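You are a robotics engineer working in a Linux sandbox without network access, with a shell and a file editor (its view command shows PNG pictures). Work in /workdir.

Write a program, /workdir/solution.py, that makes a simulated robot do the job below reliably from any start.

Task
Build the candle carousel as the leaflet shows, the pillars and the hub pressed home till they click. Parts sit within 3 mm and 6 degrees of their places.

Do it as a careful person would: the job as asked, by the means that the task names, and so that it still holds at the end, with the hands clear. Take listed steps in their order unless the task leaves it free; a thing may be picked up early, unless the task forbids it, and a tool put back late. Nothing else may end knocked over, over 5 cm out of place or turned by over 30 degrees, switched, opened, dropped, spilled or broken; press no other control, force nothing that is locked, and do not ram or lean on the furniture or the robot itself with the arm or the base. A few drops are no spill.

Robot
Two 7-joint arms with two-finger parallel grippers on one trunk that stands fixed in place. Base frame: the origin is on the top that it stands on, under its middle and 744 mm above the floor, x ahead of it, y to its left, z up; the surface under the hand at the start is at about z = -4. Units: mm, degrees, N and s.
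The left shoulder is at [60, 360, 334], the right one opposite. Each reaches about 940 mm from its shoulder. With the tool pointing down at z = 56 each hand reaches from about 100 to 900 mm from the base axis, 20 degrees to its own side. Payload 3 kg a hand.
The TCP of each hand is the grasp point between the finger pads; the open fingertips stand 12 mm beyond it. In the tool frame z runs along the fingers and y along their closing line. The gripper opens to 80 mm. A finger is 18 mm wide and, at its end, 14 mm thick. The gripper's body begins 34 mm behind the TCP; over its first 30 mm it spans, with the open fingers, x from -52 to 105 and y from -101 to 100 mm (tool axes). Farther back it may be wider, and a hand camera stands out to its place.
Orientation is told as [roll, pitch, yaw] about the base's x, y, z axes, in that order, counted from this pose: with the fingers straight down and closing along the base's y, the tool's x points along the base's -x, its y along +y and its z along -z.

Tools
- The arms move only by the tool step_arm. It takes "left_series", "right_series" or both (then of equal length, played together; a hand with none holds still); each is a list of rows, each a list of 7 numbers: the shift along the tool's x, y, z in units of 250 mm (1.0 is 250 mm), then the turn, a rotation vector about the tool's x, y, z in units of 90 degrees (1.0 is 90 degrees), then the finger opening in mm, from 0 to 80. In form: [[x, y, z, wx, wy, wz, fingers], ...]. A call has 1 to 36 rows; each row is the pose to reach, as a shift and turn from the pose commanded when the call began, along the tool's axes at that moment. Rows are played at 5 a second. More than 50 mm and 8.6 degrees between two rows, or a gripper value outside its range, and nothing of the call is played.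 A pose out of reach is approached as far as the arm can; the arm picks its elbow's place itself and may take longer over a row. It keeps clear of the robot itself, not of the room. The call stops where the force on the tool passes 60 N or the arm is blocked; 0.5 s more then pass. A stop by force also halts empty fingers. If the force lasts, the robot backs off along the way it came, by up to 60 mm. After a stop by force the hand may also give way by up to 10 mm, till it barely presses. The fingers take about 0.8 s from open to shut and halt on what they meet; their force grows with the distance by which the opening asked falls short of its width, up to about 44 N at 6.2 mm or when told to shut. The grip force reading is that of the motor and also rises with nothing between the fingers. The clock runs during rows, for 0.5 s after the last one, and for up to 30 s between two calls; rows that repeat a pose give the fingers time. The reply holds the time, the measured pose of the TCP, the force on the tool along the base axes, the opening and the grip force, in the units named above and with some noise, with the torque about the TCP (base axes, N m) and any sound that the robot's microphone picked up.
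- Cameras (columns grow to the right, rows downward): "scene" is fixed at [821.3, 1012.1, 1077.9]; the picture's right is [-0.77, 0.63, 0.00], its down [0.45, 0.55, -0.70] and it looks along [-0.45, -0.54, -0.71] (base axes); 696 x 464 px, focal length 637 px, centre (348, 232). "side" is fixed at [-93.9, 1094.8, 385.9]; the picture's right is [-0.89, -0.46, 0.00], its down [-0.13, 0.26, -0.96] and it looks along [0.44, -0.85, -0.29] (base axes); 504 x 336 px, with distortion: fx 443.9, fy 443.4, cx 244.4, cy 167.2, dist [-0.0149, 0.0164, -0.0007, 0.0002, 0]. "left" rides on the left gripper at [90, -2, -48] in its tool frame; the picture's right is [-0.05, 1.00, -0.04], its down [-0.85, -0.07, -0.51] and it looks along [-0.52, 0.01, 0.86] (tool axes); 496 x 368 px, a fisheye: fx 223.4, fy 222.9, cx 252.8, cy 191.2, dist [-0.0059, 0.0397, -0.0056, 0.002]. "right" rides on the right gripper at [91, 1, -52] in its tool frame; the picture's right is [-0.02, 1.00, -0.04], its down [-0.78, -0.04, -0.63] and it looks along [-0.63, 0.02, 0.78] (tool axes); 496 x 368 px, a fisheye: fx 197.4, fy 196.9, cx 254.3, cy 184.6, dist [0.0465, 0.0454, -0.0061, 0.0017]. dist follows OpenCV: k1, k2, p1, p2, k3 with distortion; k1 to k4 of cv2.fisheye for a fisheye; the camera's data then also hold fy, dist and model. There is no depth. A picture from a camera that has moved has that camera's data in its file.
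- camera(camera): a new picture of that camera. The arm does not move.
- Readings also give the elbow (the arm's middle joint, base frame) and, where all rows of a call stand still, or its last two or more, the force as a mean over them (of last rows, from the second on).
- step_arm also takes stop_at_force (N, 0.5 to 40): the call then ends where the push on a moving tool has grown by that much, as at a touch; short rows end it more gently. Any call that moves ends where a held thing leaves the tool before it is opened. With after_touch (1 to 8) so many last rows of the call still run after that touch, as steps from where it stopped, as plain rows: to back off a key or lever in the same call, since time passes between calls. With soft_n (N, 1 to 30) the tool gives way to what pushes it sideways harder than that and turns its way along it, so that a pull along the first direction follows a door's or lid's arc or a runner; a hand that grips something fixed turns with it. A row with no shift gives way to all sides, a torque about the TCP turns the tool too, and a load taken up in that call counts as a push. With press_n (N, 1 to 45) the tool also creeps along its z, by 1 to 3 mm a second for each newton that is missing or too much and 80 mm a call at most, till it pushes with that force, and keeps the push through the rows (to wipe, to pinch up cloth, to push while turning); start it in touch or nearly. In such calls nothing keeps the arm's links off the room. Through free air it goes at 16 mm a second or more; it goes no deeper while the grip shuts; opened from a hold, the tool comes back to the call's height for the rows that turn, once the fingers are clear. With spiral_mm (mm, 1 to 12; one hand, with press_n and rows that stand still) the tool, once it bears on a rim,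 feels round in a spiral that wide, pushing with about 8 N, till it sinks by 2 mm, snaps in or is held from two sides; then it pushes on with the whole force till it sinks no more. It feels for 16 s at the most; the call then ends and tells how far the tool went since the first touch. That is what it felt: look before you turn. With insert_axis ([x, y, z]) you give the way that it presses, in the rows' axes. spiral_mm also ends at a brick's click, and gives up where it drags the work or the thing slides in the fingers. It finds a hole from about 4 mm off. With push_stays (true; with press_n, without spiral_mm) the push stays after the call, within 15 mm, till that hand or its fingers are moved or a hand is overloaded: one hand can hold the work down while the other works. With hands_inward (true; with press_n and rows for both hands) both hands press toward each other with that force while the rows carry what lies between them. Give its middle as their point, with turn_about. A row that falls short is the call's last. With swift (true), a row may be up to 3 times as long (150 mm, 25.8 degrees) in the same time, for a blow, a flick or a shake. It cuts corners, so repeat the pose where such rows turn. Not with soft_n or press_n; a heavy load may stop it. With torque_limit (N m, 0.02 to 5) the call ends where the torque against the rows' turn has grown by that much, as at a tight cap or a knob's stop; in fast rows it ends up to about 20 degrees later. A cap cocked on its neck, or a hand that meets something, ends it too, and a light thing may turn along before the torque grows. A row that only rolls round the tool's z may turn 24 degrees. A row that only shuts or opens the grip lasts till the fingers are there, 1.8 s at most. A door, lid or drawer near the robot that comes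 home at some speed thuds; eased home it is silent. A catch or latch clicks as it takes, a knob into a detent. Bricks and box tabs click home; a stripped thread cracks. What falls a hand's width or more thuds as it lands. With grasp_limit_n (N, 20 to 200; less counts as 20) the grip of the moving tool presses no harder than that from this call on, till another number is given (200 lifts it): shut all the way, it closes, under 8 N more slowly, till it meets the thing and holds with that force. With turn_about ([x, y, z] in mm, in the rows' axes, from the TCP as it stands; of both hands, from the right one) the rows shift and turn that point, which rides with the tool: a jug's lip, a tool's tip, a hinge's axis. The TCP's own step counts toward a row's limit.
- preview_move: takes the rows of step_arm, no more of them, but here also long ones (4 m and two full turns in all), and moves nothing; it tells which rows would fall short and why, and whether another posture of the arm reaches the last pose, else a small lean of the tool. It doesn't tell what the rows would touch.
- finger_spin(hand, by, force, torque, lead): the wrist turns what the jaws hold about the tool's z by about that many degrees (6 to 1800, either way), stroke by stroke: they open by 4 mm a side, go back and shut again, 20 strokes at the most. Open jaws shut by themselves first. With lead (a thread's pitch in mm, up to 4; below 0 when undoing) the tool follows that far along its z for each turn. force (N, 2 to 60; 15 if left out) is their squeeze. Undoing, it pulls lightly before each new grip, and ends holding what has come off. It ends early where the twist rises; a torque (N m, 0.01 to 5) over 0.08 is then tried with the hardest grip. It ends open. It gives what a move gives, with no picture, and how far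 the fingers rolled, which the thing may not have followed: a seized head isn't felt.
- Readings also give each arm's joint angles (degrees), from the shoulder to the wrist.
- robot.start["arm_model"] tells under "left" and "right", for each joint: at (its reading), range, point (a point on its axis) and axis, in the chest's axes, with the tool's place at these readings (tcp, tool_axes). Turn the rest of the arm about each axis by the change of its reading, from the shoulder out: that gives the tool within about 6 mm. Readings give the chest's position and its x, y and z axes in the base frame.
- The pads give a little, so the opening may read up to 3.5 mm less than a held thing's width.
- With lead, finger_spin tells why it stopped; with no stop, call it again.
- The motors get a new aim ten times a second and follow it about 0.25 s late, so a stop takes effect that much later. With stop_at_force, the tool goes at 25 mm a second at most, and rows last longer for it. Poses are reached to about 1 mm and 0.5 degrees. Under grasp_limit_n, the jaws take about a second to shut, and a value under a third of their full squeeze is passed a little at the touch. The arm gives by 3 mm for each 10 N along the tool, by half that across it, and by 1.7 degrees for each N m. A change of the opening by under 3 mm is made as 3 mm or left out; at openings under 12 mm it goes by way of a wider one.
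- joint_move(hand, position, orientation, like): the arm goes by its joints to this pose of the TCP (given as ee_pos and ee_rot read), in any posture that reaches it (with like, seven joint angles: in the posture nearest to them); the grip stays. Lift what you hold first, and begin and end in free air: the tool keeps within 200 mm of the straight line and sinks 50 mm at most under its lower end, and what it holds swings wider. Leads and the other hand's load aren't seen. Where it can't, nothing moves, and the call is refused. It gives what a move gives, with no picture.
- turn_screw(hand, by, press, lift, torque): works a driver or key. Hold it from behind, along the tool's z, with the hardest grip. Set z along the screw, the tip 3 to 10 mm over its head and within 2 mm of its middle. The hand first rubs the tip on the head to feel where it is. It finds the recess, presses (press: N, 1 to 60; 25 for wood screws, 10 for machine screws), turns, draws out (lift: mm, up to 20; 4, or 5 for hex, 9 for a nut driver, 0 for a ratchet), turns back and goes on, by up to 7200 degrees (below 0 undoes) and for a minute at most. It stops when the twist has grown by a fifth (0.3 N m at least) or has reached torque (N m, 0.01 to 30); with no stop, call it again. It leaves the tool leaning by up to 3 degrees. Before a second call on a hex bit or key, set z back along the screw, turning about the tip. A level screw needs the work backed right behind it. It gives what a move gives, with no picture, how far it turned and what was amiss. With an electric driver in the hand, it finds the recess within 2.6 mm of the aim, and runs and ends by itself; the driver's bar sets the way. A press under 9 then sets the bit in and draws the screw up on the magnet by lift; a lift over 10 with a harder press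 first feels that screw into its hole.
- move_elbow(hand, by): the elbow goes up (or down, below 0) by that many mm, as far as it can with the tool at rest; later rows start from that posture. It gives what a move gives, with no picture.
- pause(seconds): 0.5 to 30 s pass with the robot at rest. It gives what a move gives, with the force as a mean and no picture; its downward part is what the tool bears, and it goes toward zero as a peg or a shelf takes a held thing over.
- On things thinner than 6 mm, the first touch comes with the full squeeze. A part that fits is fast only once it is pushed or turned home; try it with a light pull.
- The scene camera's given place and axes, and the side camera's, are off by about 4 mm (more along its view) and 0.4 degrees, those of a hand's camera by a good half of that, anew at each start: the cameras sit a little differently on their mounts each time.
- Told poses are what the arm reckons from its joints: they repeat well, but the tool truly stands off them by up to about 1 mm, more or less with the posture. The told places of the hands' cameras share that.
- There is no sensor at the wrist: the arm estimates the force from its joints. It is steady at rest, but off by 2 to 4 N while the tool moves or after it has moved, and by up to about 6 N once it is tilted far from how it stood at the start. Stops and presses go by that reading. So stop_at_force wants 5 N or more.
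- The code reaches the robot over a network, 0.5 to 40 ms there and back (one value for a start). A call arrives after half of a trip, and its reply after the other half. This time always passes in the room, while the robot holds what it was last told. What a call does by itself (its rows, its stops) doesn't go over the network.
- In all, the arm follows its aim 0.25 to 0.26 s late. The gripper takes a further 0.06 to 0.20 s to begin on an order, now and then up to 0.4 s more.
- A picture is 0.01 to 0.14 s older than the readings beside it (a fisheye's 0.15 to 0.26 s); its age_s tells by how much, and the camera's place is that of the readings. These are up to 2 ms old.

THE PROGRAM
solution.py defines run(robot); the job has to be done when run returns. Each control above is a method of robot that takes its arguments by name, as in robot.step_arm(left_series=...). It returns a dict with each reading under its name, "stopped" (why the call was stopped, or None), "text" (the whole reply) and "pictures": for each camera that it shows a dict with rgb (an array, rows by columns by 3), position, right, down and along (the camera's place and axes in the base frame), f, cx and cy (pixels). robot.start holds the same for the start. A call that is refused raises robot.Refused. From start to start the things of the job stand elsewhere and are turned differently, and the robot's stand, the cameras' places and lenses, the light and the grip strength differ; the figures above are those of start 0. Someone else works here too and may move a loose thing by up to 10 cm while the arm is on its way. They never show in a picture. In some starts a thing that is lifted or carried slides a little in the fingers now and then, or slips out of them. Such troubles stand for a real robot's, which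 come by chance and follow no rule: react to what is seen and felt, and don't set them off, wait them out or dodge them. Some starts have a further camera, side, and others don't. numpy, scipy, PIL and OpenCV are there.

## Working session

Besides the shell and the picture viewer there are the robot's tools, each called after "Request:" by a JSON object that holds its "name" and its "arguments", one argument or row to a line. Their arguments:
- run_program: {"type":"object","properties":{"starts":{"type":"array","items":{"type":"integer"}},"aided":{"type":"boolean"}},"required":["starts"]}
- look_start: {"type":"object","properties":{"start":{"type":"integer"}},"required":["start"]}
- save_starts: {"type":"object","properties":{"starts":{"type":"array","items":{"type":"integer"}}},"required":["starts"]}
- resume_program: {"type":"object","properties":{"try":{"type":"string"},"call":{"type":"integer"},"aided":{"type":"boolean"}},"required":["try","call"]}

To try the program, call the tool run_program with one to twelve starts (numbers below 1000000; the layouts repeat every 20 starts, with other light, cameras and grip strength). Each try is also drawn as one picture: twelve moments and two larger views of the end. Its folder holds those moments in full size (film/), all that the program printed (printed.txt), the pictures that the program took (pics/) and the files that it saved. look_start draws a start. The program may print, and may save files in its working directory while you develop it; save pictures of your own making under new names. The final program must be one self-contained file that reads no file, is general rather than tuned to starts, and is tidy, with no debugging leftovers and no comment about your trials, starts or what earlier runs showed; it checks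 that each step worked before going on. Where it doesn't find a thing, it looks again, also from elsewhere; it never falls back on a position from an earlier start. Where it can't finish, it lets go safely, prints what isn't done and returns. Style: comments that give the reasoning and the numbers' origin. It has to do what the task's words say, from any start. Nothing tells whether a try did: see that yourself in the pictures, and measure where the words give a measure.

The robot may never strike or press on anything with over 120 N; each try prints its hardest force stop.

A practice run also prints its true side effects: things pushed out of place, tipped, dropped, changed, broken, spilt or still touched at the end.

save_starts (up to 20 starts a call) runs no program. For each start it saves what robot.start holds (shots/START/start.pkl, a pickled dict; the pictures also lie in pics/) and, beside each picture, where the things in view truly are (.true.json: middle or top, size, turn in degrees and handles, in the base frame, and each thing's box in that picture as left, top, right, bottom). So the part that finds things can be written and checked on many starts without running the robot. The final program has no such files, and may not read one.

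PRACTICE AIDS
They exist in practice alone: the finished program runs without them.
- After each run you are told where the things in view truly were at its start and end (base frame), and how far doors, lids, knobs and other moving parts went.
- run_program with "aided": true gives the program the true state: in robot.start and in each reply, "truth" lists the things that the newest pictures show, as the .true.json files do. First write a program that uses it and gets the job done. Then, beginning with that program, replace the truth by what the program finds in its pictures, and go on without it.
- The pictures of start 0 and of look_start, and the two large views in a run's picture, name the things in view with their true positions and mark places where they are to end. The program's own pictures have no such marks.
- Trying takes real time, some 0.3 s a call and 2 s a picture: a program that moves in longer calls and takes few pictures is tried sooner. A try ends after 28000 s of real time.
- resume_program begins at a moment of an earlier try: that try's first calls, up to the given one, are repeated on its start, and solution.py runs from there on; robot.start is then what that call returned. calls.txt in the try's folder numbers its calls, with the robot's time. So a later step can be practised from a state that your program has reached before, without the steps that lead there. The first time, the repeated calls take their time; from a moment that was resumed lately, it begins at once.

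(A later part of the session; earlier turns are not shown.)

View /workdir/v/a.png

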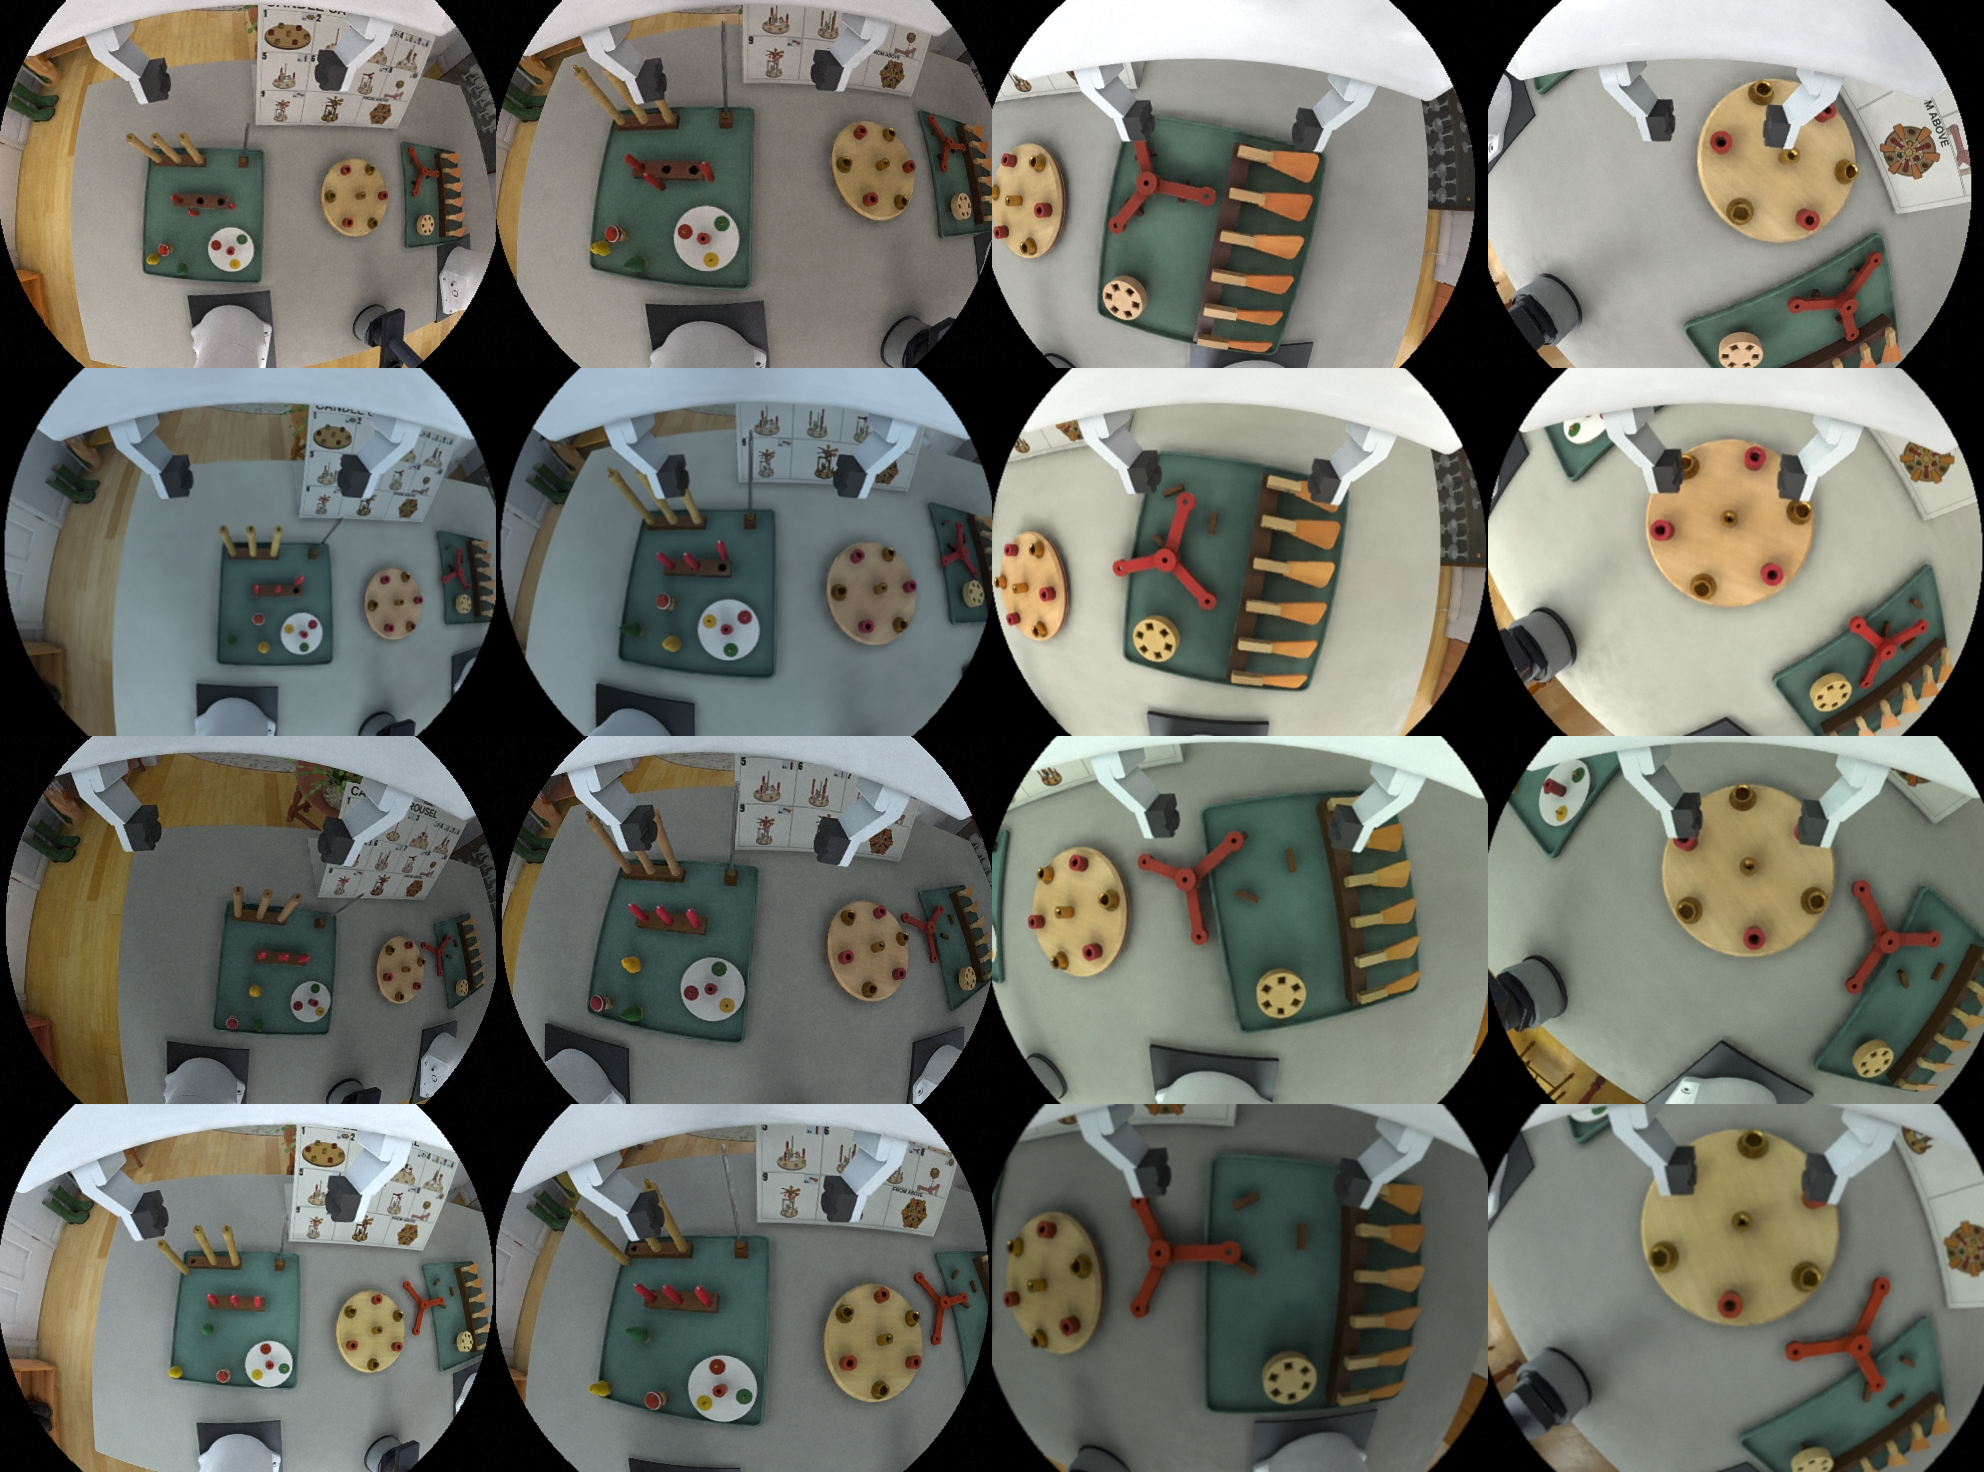

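```bash
cd /workdir; cat > src/d_solid.py <<'EOF'

# ---------------------------------------------------------------------------
# Shapes: the same solids give outlines to the cameras and clearances to the planner
# ---------------------------------------------------------------------------
# Paints as ln(red / green) and ln(blue / green) in a balanced picture, then the spread of both.
# These ratios hardly change with shading or exposure.
PAINTS = {
    "red": (0.95, -0.05, 0.28, 0.35),
    "wood": (0.20, -0.42, 0.13, 0.17),
    "brass": (0.25, -0.90, 0.17, 0.35),
    "yellow": (0.22, -1.20, 0.17, 0.35),
    "orange": (0.45, -0.68, 0.13, 0.22),
    "green": (-0.50, -0.48, 0.25, 0.17),
    "print": (0.25, -0.40, 0.25, 0.25),
    "tray": (-0.38, -0.08, 0.16, 0.11),
    "brown": (0.38, -0.18, 0.15, 0.15),
    "steel": (0.0, 0.02, 0.17, 0.17),
    "white": (0.0, 0.0, 0.12, 0.14),
    "dark": (0.0, 0.0, 2.0, 2.0),
}
PAINT = {name: index for index, name in enumerate(PAINTS)}
PAINT_TABLE = np.array(list(PAINTS.values()))


def turned(paint, profile, at=(0, 0)):
    """Cone frustums about an upright axis, from (radius, height) pairs that rise."""
    return [("cone", (at[0], at[1], r0, z0, r1, z1, PAINT[paint]))
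            for (r0, z0), (r1, z1) in zip(profile, profile[1:]) if z1 > z0]


def rod(paint, radius, z0, z1, at=(0, 0)):
    return turned(paint, [(radius, z0), (radius, z1)], at)


def hull(paint, corners):
    return [("hull", (np.array(corners, float), PAINT[paint]))]


def box(paint, xs, ys, zs, frame=np.eye(4)):
    return hull(paint, apply(frame, [(x, y, z) for x in xs for y in ys for z in zs]))


def spread(a, b, spacing):
    """Points between a and b, the ends left out, and the line's direction at each."""
    count = max(1, int(round(norm(b - a) / spacing)))
    return a + np.outer((np.arange(count) + 0.5) / count, b - a), np.tile(unit(b - a), (count, 1))


class Shape:
    """A union of painted frustums and convex hulls."""

    def __init__(self, solids, scale=1.0):
        self.cones = np.array([data for kind, data in solids if kind == "cone"], float).reshape(-1, 7)
        self.cones[:, :6] *= scale
        self.hulls, self.edges = [], []
        for corners, paint in (data for kind, data in solids if kind == "hull"):
            mesh = ConvexHull(corners * scale)
            self.hulls.append((np.unique(mesh.equations.round(5), axis=0), paint))
            for face, others in enumerate(mesh.neighbors):
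                for k, other in enumerate(others):
                    if face < other and mesh.equations[face, :3] @ mesh.equations[other, :3] < 0.999:
                        self.edges.append(mesh.points[np.delete(mesh.simplices[face], k)])
        self.rims = np.unique(np.vstack([self.cones[:, :4], self.cones[:, [0, 1, 4, 5]]]), axis=0)
        self.skin = self._skin()
        self.middle = (self.skin.min(0) + self.skin.max(0)) / 2
        self.radius = norm(self.skin - self.middle).max() + 3

    @staticmethod
    def _ring(x, y, radius, z, spacing):
        count = 2 * max(3, int(np.pi * radius / spacing))
        angle = np.arange(count) * 2 * np.pi / count
        c, s = np.cos(angle), np.sin(angle)
        return np.c_[x + radius * c, y + radius * s, z + 0 * c], np.c_[-s, c, 0 * c]

    def _skin(self):
        """Points about 6 mm apart on the edges and the round walls."""
        points = [np.vstack([a, b, spread(a, b, 6)[0]]) for a, b in self.edges]
        for x, y, r0, z0, r1, z1, _ in self.cones:
            for share in np.linspace(0, 1, 2 + int((z1 - z0) / 6)):
                points.append(self._ring(x, y, r0 + share * (r1 - r0), z0 + share * (z1 - z0), 6)[0])
        points = np.vstack(points)
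        return points[np.unique(np.round(points / 2.5), axis=0, return_index=True)[1]]

    def creases(self, eye, spacing):
        """Points and tangents of all lines that may be an outline as seen from eye."""
        lines = [spread(a, b, spacing) for a, b in self.edges]
        lines += [self._ring(*rim, spacing) for rim in self.rims]
        for x, y, r0, z0, r1, z1, _ in self.cones:
            away = eye - vec(x, y, 0)
            cosine = (r0 + (r1 - r0) * (eye[2] - z0) / (z1 - z0)) / max(norm(away[:2]), 1e-6)
            if abs(cosine) < 1 and z1 - z0 > 1:
                for side in (-1, 1):
                    angle = bearing(away) + side * np.degrees(np.arccos(cosine))
                    a, b = vec(x, y, 0) + polar(r0, angle, z0), vec(x, y, 0) + polar(r1, angle, z1)
                    shortening = norm(np.cross(unit(b - a), unit(a - eye)))
                    lines.append(spread(a, b, spacing / max(shortening, 0.1)))
        return np.vstack([line[0] for line in lines]), np.vstack([line[1] for line in lines])

    def cast(self, eye, rays):
        """How far each ray from eye goes till it meets the shape (inf if never), and the paint there."""
        depths, paints = [], []
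        with np.errstate(all="ignore"):
            if len(self.cones):
                x, y, r0, z0, r1, z1, paint = self.cones.T[:, :, None]
                slope = (r1 - r0) / (z1 - z0)
                ox, oy, radius = eye[0] - x, eye[1] - y, r0 + slope * (eye[2] - z0)
                dx, dy, dz = rays.T
                a = dx * dx + dy * dy - (slope * dz) ** 2
                b = ox * dx + oy * dy - radius * slope * dz
                c = ox * ox + oy * oy - radius * radius
                ends = (z0 - eye[2]) / dz, (z1 - eye[2]) / dz
                enter, leave = np.maximum(np.minimum(*ends), 0), np.maximum(*ends)
                depth = np.where(((a * enter + 2 * b) * enter + c <= 0) & (leave > 0), enter, np.inf)
                for sign in (-1, 1):
                    wall = (-b + sign * np.sqrt(b * b - a * c)) / a
                    depth = np.where((wall > enter) & (wall < leave) & (wall < depth), wall, depth)
                depths += list(depth)
                paints += list(paint[:, 0])
            for planes, paint in self.hulls:
                facing = planes[:, :3] @ rays.T
                reach = -(planes[:, :3] @ eye + planes[:, 3])[:, None] / facing
                enter = np.where(facing < 0, reach, 0).max(0)
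                leave = np.where(facing >= 0, reach, np.inf).min(0)
                depths.append(np.where(enter < leave, enter, np.inf))
                paints.append(paint)
        depths = np.array(depths)
        return depths.min(0), np.array(paints, int)[depths.argmin(0)]

    def distance(self, points):
        """A lower bound of the points' distances from the shape; below 0 inside."""
        best = np.full(len(points), np.inf)
        for planes, _ in self.hulls:
            best = np.minimum(best, (planes[:, :3] @ points.T + planes[:, 3:]).max(0))
        for x, y, r0, z0, r1, z1, _ in self.cones:
            radial = np.hypot(points[:, 0] - x, points[:, 1] - y) - max(r0, r1)
            best = np.minimum(best, np.maximum(radial, np.maximum(z0 - points[:, 2], points[:, 2] - z1)))
        return best

EOF
sed -i 's/^from scipy.spatial.transform/from scipy.spatial import ConvexHull\nfrom scipy.spatial.transform/' src/a_head.py
cat > src/f_vision.py <<'EOF'

# ---------------------------------------------------------------------------
# Seeing: a shape's outline is laid over the pictures and moved onto the edges there
# ---------------------------------------------------------------------------
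def tints(rgb):
    """ln(red / green), ln(blue / green) and ln(brightness); the 8 counts calm the grain in the dark."""
    logs = np.log(np.maximum(rgb, 0) + 8)
    return np.stack([logs[..., 0] - logs[..., 1], logs[..., 2] - logs[..., 1],
                     (logs[..., 0] + logs[..., 1]) / 2], -1)


def likeness(tint, paint):
    """From 0 to 1: how well a tint agrees with a paint."""
    a, b, spread_a, spread_b = np.moveaxis(PAINT_TABLE[paint], -1, 0)
    misfit = ((tint[..., 0] - a) / spread_a) ** 2 + ((tint[..., 1] - b) / spread_b) ** 2
    return 1 / (1 + (misfit / 2.5) ** 3)


def edge_likeness(inner, outer, paint):
    """From 0 to 1: how much it looks as if this paint ended between two tints."""
    step = inner - outer
    contrast = np.sqrt(step[..., 0] ** 2 + step[..., 1] ** 2 + 0.3 * step[..., 2] ** 2)
    contrast = np.where(paint == PAINT["dark"], -0.5 * step[..., 2], contrast)
    contrast = np.where(paint == PAINT["steel"], 2 * contrast, contrast)
    contrast = np.where((paint == PAINT["white"]) & (step[..., 2] < -0.2), 0, contrast)
    return likeness(inner, paint) * np.clip((contrast - 0.04) / 0.25, 0, 1)


def white_balance(rgb):
    """Gains that turn the commonest near-grey, which is the table's, into grey."""
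    tint = tints(rgb[::3, ::3].reshape(-1, 3).astype(float))
    tint = tint[(tint[:, 2] > np.log(50)) & (tint[:, 2] < np.log(240)), :2]
    grey = np.zeros(2)
    for window in (0.3, 0.2, 0.15, 0.1, 0.07, 0.07):
        grey = np.median(tint[norm(tint - grey) < window], axis=0)
    return np.exp(-vec(grey[0], 0, grey[1]))


def camera_pose(picture):
    axes = np.array([picture["right"], picture["down"], picture["along"]], float).T
    return pose(picture["position"], Rotation.from_matrix(axes).as_matrix())


class Camera:
    """A hand's camera: where it is told to sit on the tool, and where it is found to sit."""

    def __init__(self, picture, tool):
        self.told = inverse(tool) @ camera_pose(picture)
        self.mount = self.told.copy()
        self.gains = np.ones(3)
        self.focal = vec(picture["f"], picture["fy"])
        self.centre = vec(picture["cx"], picture["cy"])
        self.dist = np.array(picture["dist"], float)

    def pixels(self, points):
        """OpenCV's fisheye model, for points in the camera's frame."""
        off_axis = np.hypot(points[..., 0], points[..., 1]) + 1e-9
        angle = np.arctan2(off_axis, points[..., 2])
        bent = angle * np.polyval([*self.dist[::-1], 1], angle * angle)
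        return self.centre + self.focal * points[..., :2] * (bent / off_axis)[..., None]


class View:
    """One picture of a hand's camera, with the hand as it stood."""

    def __init__(self, camera, picture, opening):
        self.camera = camera
        self.tool = camera_pose(picture) @ inverse(camera.told)
        self.rgb = (picture["rgb"] * camera.gains).astype(np.float32)
        self.tint = tints(cv2.GaussianBlur(self.rgb, (0, 0), 0.6)).astype(np.float32)
        self.hand = finger_shape(opening)
        self.load = []  # (shape, pose) of what the hand held

    @property
    def frame(self):
        return self.tool @ self.camera.mount

    @property
    def eye(self):
        return self.frame[:3, 3]

    def pixels(self, points):
        return self.camera.pixels(apply(inverse(self.frame), points))

    def shows(self, pixels):
        """Whether pixels lie in the picture and in the lens's circle, which is about as wide."""
        height, width = self.rgb.shape[:2]
        return ((pixels > 4).all(-1) & (pixels < (width - 5, height - 5)).all(-1)
                & (norm(pixels - self.camera.centre) < 0.475 * width))

    @staticmethod
    def sample(image, pixels):
        grid = pixels.reshape(len(pixels), -1, 2).astype(np.float32)
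        values = cv2.remap(image, grid, None, cv2.INTER_LINEAR, borderMode=cv2.BORDER_REPLICATE)
        return values.reshape(*pixels.shape[:-1], 3)

    def cast(self, shape, T, points):
        """Depth and paint at which the rays toward these points meet a shape."""
        eye = apply(inverse(T), self.eye)
        rays = unit(points.reshape(-1, 3) - self.eye) @ T[:3, :3]
        depth, paint = np.full(len(rays), np.inf), np.full(len(rays), -1)
        near = norm(np.cross(rays, shape.middle - eye)) < shape.radius
        if near.any():
            depth[near], paint[near] = shape.cast(eye, rays[near])
        paint[np.isinf(depth)] = -1
        return depth.reshape(points.shape[:-1]), paint.reshape(points.shape[:-1])


class Outline:
    """The points of a shape at which a view should show one of its paints ending."""

    def __init__(self, view, shape, T, others=(), spacing=2.5):
        self.view = view
        eye = apply(inverse(T), view.eye)
        focal = view.camera.focal[0]
        local, tangent = shape.creases(eye, spacing * max(norm(eye - shape.middle), 60) / focal)
        points, tangent = apply(T, local), tangent @ T[:3, :3]
        distance = norm(points - view.eye)
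        # One pixel across the line; rays at these many pixels tell the paints on its two sides.
        across = unit(np.cross(tangent, points - view.eye)) * (distance / focal)[:, None]
        probes = points + vec(-1.5, -0.1, 0.1, 1.5)[:, None, None] * across
        depth, paint = view.cast(shape, T, probes)
        on_line = np.abs(depth[1:3] - distance) < 4
        # Of two paints, the nearer or the more telling one counts as the inside.
        flip = on_line[1] & (~on_line[0] | np.isin(paint[1], (PAINT["wood"], PAINT["white"])))
        keep = on_line.any(0) & (depth[1:3].min(0) > distance - 4) & (paint[1] != paint[2])
        keep &= (paint[0] == paint[1]) & (paint[2] == paint[3])
        self.whole = max(keep.sum(), 1)
        keep &= view.shows(view.pixels(points))
        probes = points[keep] + vec(-3, 3)[:, None, None] * across[keep]
        free = np.ones(keep.sum(), bool)
        for other, place in [(view.hand, view.tool), *view.load, *others]:
            if other is not shape or norm(place[:3, 3] - T[:3, 3]) > 12:
                free &= view.cast(other, place, probes)[0].min(0, initial=np.inf) > distance[keep] - 3
        keep[keep] = free
        self.points = local[keep]
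        self.outward = (np.where(flip[:, None], -across, across) @ T[:3, :3])[keep]
        self.paint = np.where(flip, paint[2], paint[1])[keep]

    def scores(self, poses, reach=1.5, count=90):
        """For each pose, the summed likeness of the outline's points, and how many were used."""
        chosen = np.unique(np.linspace(0, len(self.points) - 1, min(count, len(self.points))).astype(int))
        if not len(chosen):
            return np.zeros(len(poses)), 0
        sides = self.points[chosen] + vec(-reach, reach)[:, None, None] * self.outward[chosen]
        seen = inverse(self.view.frame) @ poses
        points = np.einsum("pij,snj->psni", seen[:, :3, :3], sides) + seen[:, None, None, :3, 3]
        tint = View.sample(self.view.tint, self.view.camera.pixels(points))
        return edge_likeness(tint[:, 0], tint[:, 1], self.paint[chosen]).sum(1), len(chosen)

    def find_edges(self, T, reach):
        """Looks up to reach pixels across the outline at pose T for the edge that belongs to it."""
        pixels = self.view.pixels(apply(T, self.points))
        self.normal = unit(self.view.pixels(apply(T, self.points + self.outward)) - pixels)
        along = self.normal[:, ::-1] * (1, -1)
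        steps = np.arange(-reach - 2, reach + 2.1, 0.5)
        grid = pixels[:, None] + steps[:, None] * self.normal[:, None]
        rgb = sum(View.sample(self.view.rgb, grid + k * along[:, None]) for k in (-1, 0, 1)) / 3
        tint = tints(rgb)
        change = ndimage.gaussian_filter1d(rgb, 1.3, axis=1, order=1)
        # Shadows and shading change all channels alike, so a change of hue counts more.
        slope = norm(change - 0.5 * change.mean(-1, keepdims=True))
        before, here, after = slope[:, 3:-5], slope[:, 4:-4], slope[:, 5:-3]
        like = edge_likeness(tint[:, 1:-7], tint[:, 8:], self.paint[:, None])
        merit = like * np.sqrt(here) * (here >= before) * (here > after)
        merit *= 1 - 0.4 * (steps[4:-4] / reach) ** 2
        best = np.arange(len(merit)), merit.argmax(1)
        bend = np.minimum(before[best] - 2 * here[best] + after[best], -1e-6)
        offset = steps[4:-4][best[1]] + 0.25 * np.clip((before[best] - after[best]) / bend, -1, 1)
        self.edges = pixels + offset[:, None] * self.normal
        self.trust = like[best] * (merit[best] > 0)

    def misses(self, T):
        return ((self.view.pixels(apply(T, self.points)) - self.edges) * self.normal).sum(1)


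def least_misses(misses, trust, start, reach):
    """Robust Gauss-Newton. The unknowns are scaled so that 1 is what each is expected to be off by."""
    x = np.array(start, float)
    for width in (reach, reach / 2, reach / 3, reach / 4):
        now = misses(x)
        J = np.array([(misses(x + 0.01 * step) - now) / 0.01 for step in np.eye(len(x))]).T
        weight = trust / (1 + (now / max(width, 0.6)) ** 2) ** 2
        x -= np.linalg.solve(J.T @ (weight[:, None] * J) + np.eye(len(x)), J.T @ (weight * now) + x)
    return x


def nudged(T, change, about):
    """T shifted by change[:3] and turned by change[3:], both in the frame about."""
    return about @ pose(change[:3], turn(change[3:])) @ inverse(about) @ T


class Sighting:
    """A pose fitted to some views. agreement: the share of the visible outline that lies on edges."""

    def __init__(self, shape, views, guess, doubt, others=(), about=None, start=None,
                 reaches=(4, 2.5, 2), in_hand=False):
        """doubt: by how many mm and degrees guess may be off, along the axes of the frame about."""
        about = pose(guess[:3, 3]) if about is None else about
        doubt = np.maximum(np.array(doubt, float), 1e-4)
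        x = np.zeros(6)
        if start is not None:
            lead = inverse(about) @ start @ inverse(guess) @ about
            x = np.r_[lead[:3, 3], turn_of(lead[:3, :3])] / doubt

        def place(x, view):
            T = nudged(guess, x * doubt, about)
            return view.tool @ T if in_hand else T

        def misses(x):
            return np.concatenate([line.misses(place(x, line.view)) for line in lines])

        self.pose, self.agreement, self.count, self.visible = guess, 0.0, 0, 0.0
        for reach in reaches:
            lines = [Outline(view, shape, place(x, view), others) for view in views]
            self.visible = max(len(line.points) / line.whole for line in lines)
            lines = [line for line in lines if len(line.points)]
            if not lines:
                return
            for line in lines:
                line.find_edges(place(x, line.view), reach)
            trust = np.concatenate([line.trust for line in lines])
            x = least_misses(misses, trust, x, reach)
        self.pose, self.lines, self.count = nudged(guess, x * doubt, about), lines, len(trust)
        self.agreement = (np.minimum(trust / 0.3, 1) * (np.abs(misses(x)) < 1.2)).sum() / (len(trust) + 5)


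def calibrate(camera, views, shape, guess, size_doubt, others=()):
    """Corrects the camera's mount from views of the base, which stands level, and of the fingers.

    The fingers fix the camera's place on the tool, the base its axes; the views' distances
    from each other give the base's size. Returns the base's pose and that size factor.
    """
    # The mount is said to be off by a good 2 mm and 0.2 degrees; half a pixel adds 0.15 degrees.
    doubt = vec(4, 4, 4, 0.35, 0.35, 0.35, 20, 20, 20, 10, size_doubt)

    def settle(x):
        change = x * doubt
        camera.mount = camera.told @ pose(change[:3], turn(change[3:6]))
        T = pose(guess[:3, 3] + change[6:9], turn(UP * change[9]) @ guess[:3, :3])
        return T, 1 + change[10]

    def misses(x):
        T, size = settle(x)
        grown = T @ np.diag([size, size, size, 1])
        return np.concatenate([line.misses(grown) for line in lines]
                              + [line.misses(line.view.tool) for line in pads])

    lead = inverse(camera.told) @ camera.mount
    x = np.r_[lead[:3, 3], turn_of(lead[:3, :3]), np.zeros(5)] / doubt
    for reach in (6, 4, 2.5, 2):
        T, size = settle(x)
        lines = [line for line in (Outline(view, shape, T, others) for view in views) if len(line.points)]
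        pads = [pad_outline(view) for view in views]
        for line in lines:
            line.find_edges(T @ np.diag([size, size, size, 1]), reach)
        for line in pads:
            line.find_edges(line.view.tool, min(reach, 3))
        x = least_misses(misses, np.concatenate([line.trust for line in lines + pads]), x, reach)
    return settle(x)


def pad_outline(view):
    """The outline of the black pads, without their grooved inner faces."""
    line = Outline(view, view.hand, view.tool, spacing=1.5)
    dark = line.paint == PAINT["dark"]
    keep = dark & (np.abs(line.points[:, 1]) > np.abs(line.points[dark, 1]).min() + 1.5)
    line.points, line.outward, line.paint = line.points[keep], line.outward[keep], line.paint[keep]
    return line


def grid(*ranges):
    return np.stack(np.meshgrid(*ranges, indexing="ij"), -1).reshape(-1, len(ranges)).astype(float)


def moved_copies(T, shifts):
    poses = np.tile(T, (len(shifts), 1, 1))
    poses[:, :3, 3] += shifts
    return poses


def find_pads(camera, views):
    """A first correction of the camera's place on the tool: the shift that puts the pads right."""
    for span, reach in ((9.0, 3.0), (1.8, 1.5)):
        shifts = grid(*[np.linspace(-span, span, 13)] * 3)
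        score = sum(pad_outline(view).scores(view.tool @ moved_copies(np.eye(4), shifts), reach)[0]
                    for view in views)
        camera.mount = shifted(camera.mount, -shifts[score > 0.98 * score.max()].mean(0))

EOF
cat > src/e_parts.py <<'EOF'

# The parts, measured in close pictures of a set whose base is 186 mm wide. Each has its origin
# in the middle of its foot. One factor, found from the base, scales them all.
PILLAR_RING, CANDLE_RING, PEG_RING, VANE_RING = 70.0, 76.0, 31.0, 20.0


def base_solids(d=None):
    d = d or dict(h=14, rt=90, hb=11, pr=70, cr=76, sr=11, sh=32, br=8, bh=43, cu=9.5, ch=30, dr=14, dh=1.5)
    solids = turned("wood", [(93, 7), (93, d['hb']), (d['rt'], d['h'])])
    solids += rod("brass", d['br'], d['h'], d['bh'])
    for k in range(3):
        solids += rod("red", d['sr'], d['h'], d['sh'], polar(d['pr'], 90 + 120 * k))
        solids += rod("brass", d['dr'], d['h'], d['h'] + d['dh'], polar(d['cr'], 30 + 120 * k))
        solids += rod("brass", d['cu'], d['h'], d['ch'], polar(d['cr'], 30 + 120 * k))
    return solids


PAD = dict(t=10.0, x=8.7, z0=-6.0, z1=12.0, c=2.0)


def finger_shape(opening):
    """The fingers and the gripper's body as its camera sees them."""
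    solids = hull("white", [(sx * x, sy * 103, z) for sx in (-1, 1) for sy in (-1, 1)
                            for x, z in ((16, -34), (21, -45), (22, -100))])
    p = PAD
    for side in (-1, 1):
        def section(x, ys, z):
            return [(sx * x, side * (opening / 2 + y), z) for sx in (-1, 1) for y in ys]
        solids += hull("dark", section(p['x'], (0, p['t']), p['z0']) + section(p['x'], (0, p['t']), p['z1'] - p['c']) + section(p['x'] - p['c'], (0, p['t']), p['z1']))
        solids += hull("white", section(p['x'], (p['t'], 14.5), p['z0']) + section(p['x'], (p['t'], 14.5), p['z1'] - p['c']) + section(p['x'] - p['c'], (p['t'], 14.5), p['z1']))
        solids += hull("white", section(p['x'], (6, 14.5), p['z0']) + section(10.5, (18, 26), -25))
        solids += hull("white", section(10.5, (8, 26), -24) + section(10.5, (8, 26), -36))
    return Shape(solids)

EOF
cat > dev/lab.py <<'EOF'
import pickle,glob,sys,time
src=''.join(open(f).read() for f in sorted(glob.glob('/workdir/src/*.py')))
open('/tmp/lab_src.py','w').write(src)
exec(compile(src,'/tmp/lab_src.py','exec'))
np.set_printoptions(suppress=True,precision=2,linewidth=200)
def loadrun(path,gains=True):
    log=pickle.load(open(path,'rb')); cams={}; V={}
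    for tag,p,T,w in log:
        key=p['f'],p['cx']
        if key not in cams:
            cams[key]=Camera(p,T); cams[key].gains=white_balance(p['rgb'])
        V[tag]=View(cams[key],p,w); V[tag].truth=p.get('truth'); V[tag].raw=p['rgb']
    return V
def truth(v,n): return [t for t in v.truth if t['name']==n]
def tpose(t): return upright((*t['centre'][:2],t['foot_top_z'][0]),t['yaw'])
def overlay(v,items,size=480,pad=8,edges=True):
    "items: (line, T)"
    items=[(l,T) for l,T in items if len(l.points)]
    if not items: return np.zeros((size,size,3),np.uint8)
    P=np.vstack([v.pixels(apply(T,l.points)) for l,T in items]); c=(P.min(0)+P.max(0))/2; r=(P.max(0)-P.min(0)).max()/2+pad; k=size/2/r
    M=np.array([[-k,0,size/2+k*c[0]],[0,-k,size/2+k*c[1]]])
    im=cv2.warpAffine(v.rgb,M,(size,size),flags=cv2.INTER_CUBIC); im=(255*np.clip(im/np.percentile(im,99.5),0,1)**0.8).astype(np.uint8)[:,:,::-1].copy()
    for l,T in items:
        ok=(np.abs(l.misses(T))<1.2)&(l.trust>0.15) if hasattr(l,'edges') else np.ones(len(l.points),bool)
        for p,o in zip(v.pixels(apply(T,l.points)),ok):
            q=M@np.r_[p,1]; cv2.circle(im,(int(q[0]*16),int(q[1]*16)),16,(255,255,0) if o else (255,0,255),-1,cv2.LINE_AA,4)
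    return im
def save(ims,path,cols=4):
    ims=list(ims)
    while len(ims)%cols: ims.append(ims[0]*0)
    cv2.imwrite(path,np.vstack([np.hstack(ims[i:i+cols]) for i in range(0,len(ims),cols)]))
STARTS=[0,1,2,3,5,6,7,8,9,12,19]
EOF
cat > dev/t5.py <<'EOF'
from lab import *
ims=[]
for s in STARTS:
    V=loadrun(f'../runs/006_start{s}/log.pkl')
    for h in ('right','left'):
        if h=='left' and s in (2,5,6,9,19): continue
        vs=[V[f'{h}_cal{i}'] for i in range(4)]; cam=vs[0].camera; t=truth(vs[0],'carousel base')[0]; sc=t['size'][0]/186
        t0=time.time(); find_pads(cam,[V[h+'_survey']]); m0=cam.mount[:3,3]-cam.told[:3,3]
        sh=Shape(base_solids(),sc)
        T,size=calibrate(cam,vs,sh,tpose(t),0.05)
        print(s,h,m0,cam.mount[:3,3]-cam.told[:3,3],turn_of(cam.told[:3,:3].T@cam.mount[:3,:3]),T[:3,3]-tpose(t)[:3,3],round(bearing(T[:3,0])-t['yaw'],1),round(size,4),round(time.time()-t0,1), np.std([np.log(white_balance(v.raw)) for k,v in V.items() if h in k],0))
        if s in (0,) and h=='right':
            for v in vs:
                l=Outline(v,sh,T);G=T@np.diag([size]*3+[1]);l.find_edges(G,2); ims.append(overlay(v,[(l,G)],640))
            for v in vs[1:3]:
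                l=pad_outline(v);l.find_edges(v.tool,2); ims.append(overlay(v,[(l,v.tool),(Outline(v,v.hand,v.tool,spacing=6),v.tool)][:1+(v is vs[1])],640))
save(ims,'../v/a.png',3)
EOF
cd dev; python3 t5.py
```

```text
0 right [0.25 1.67 3.43] [1.14 1.99 3.56] [-0.43 -0.01  0.15] [0.08 0.02 4.5 ] 0.3 1.0009 0.5 [0. 0. 0.]
0 left [-1.28  0.38  4.2 ] [-0.59  0.75  3.67] [-0.32  0.08  0.39] [-0.69  0.18  4.73] 0.3 1.0007 0.5 [0. 0. 0.]
1 right [ 2.75  2.   -1.7 ] [ 3.52  1.78 -2.2 ] [-0.29  0.01 -0.11] [ 0.08 -0.83  4.27] 0.1 1.0046 0.5 [0. 0. 0.]
1 left [0.75 1.63 0.77] [1.64 1.8  0.15] [-0.33  0.27  0.35] [ 0.07 -0.19  4.22] 0.1 1.0015 0.5 [0. 0. 0.]
2 right [1.88 2.03 3.67] [2.79 2.08 3.25] [-0.33 -0.05 -0.1 ] [-1.02 -0.16  5.89] 0.3 0.9931 0.5 [0. 0. 0.]
3 right [ 1.35 -1.2   5.1 ] [ 2.1  -1.23  4.58] [-0.33  0.05 -0.02] [-0.07 -0.18  3.69] 0.6 1.0072 0.5 [0. 0. 0.]
3 left [ 0.4 -0.5  0.3] [ 1.57 -0.37  2.29] [-0.92  0.09  0.24] [-0.11 -0.16  3.64] 0.5 0.9944 0.5 [0. 0. 0.]
5 right [-2.7  -1.5   7.35] [-1.99 -0.9   7.18] [-0.5  -0.22  0.06] [0.49 0.39 4.13] -0.3 0.9983 0.5 [0. 0. 0.]
6 right [1.44 0.3  1.32] [ 2.53 -0.25  1.25] [-0.45  0.33  0.01] [0.12 0.16 5.56] -0.4 0.9967 0.5 [0.   0.   0.01]
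7 right [-2.1  3.   1.2] [-1.27  2.38  0.82] [-0.42  0.33 -0.16] [-0.44  0.05  5.93] -0.5 0.9977 0.5 [0. 0. 0.]
7 left [ 1.29  1.44 -1.62] [ 2.02  0.11 -1.51] [-0.55  0.41 -0.3 ] [-0.42  0.65  3.97] -0.1 0.9993 0.5 [0. 0. 0.]
8 right [3.41 1.24 0.79] [4.05 0.97 0.45] [-0.32  0.08 -0.28] [0.02 0.63 5.73] -0.6 0.9893 0.5 [0. 0. 0.]
8 left [-5.4   1.4   6.65] [-4.8   1.08  7.72] [-0.35  0.17 -0.21] [-0.19  0.31  4.68] -0.1 0.9893 0.6 [0. 0. 0.]
9 right [ 0.85 -0.35  1.65] [ 1.77 -0.19  3.04] [-0.73 -0.15 -0.01] [-1.27 -0.94  5.34] -0.2 0.9909 0.5 [0. 0. 0.]
12 right [ 3.65 -1.37  2.23] [ 4.4  -1.51  1.65] [-0.29  0.06 -0.06] [ 0.12 -0.78  4.79] 0.4 1.0028 0.5 [0. 0. 0.]
12 left [-1.12  1.72  1.05] [-0.21  0.29  2.03] [-0.86  0.39 -0.5 ] [ 0.82 -0.15  5.64] 1.0 0.9882 0.5 [0. 0. 0.]
19 right [-0.66  3.12  4.44] [-0.33  2.46  5.53] [-0.25  0.23 -0.38] [-0.39  0.07  3.5 ] 0.1 1.0001 0.5 [0. 0. 0.]
```

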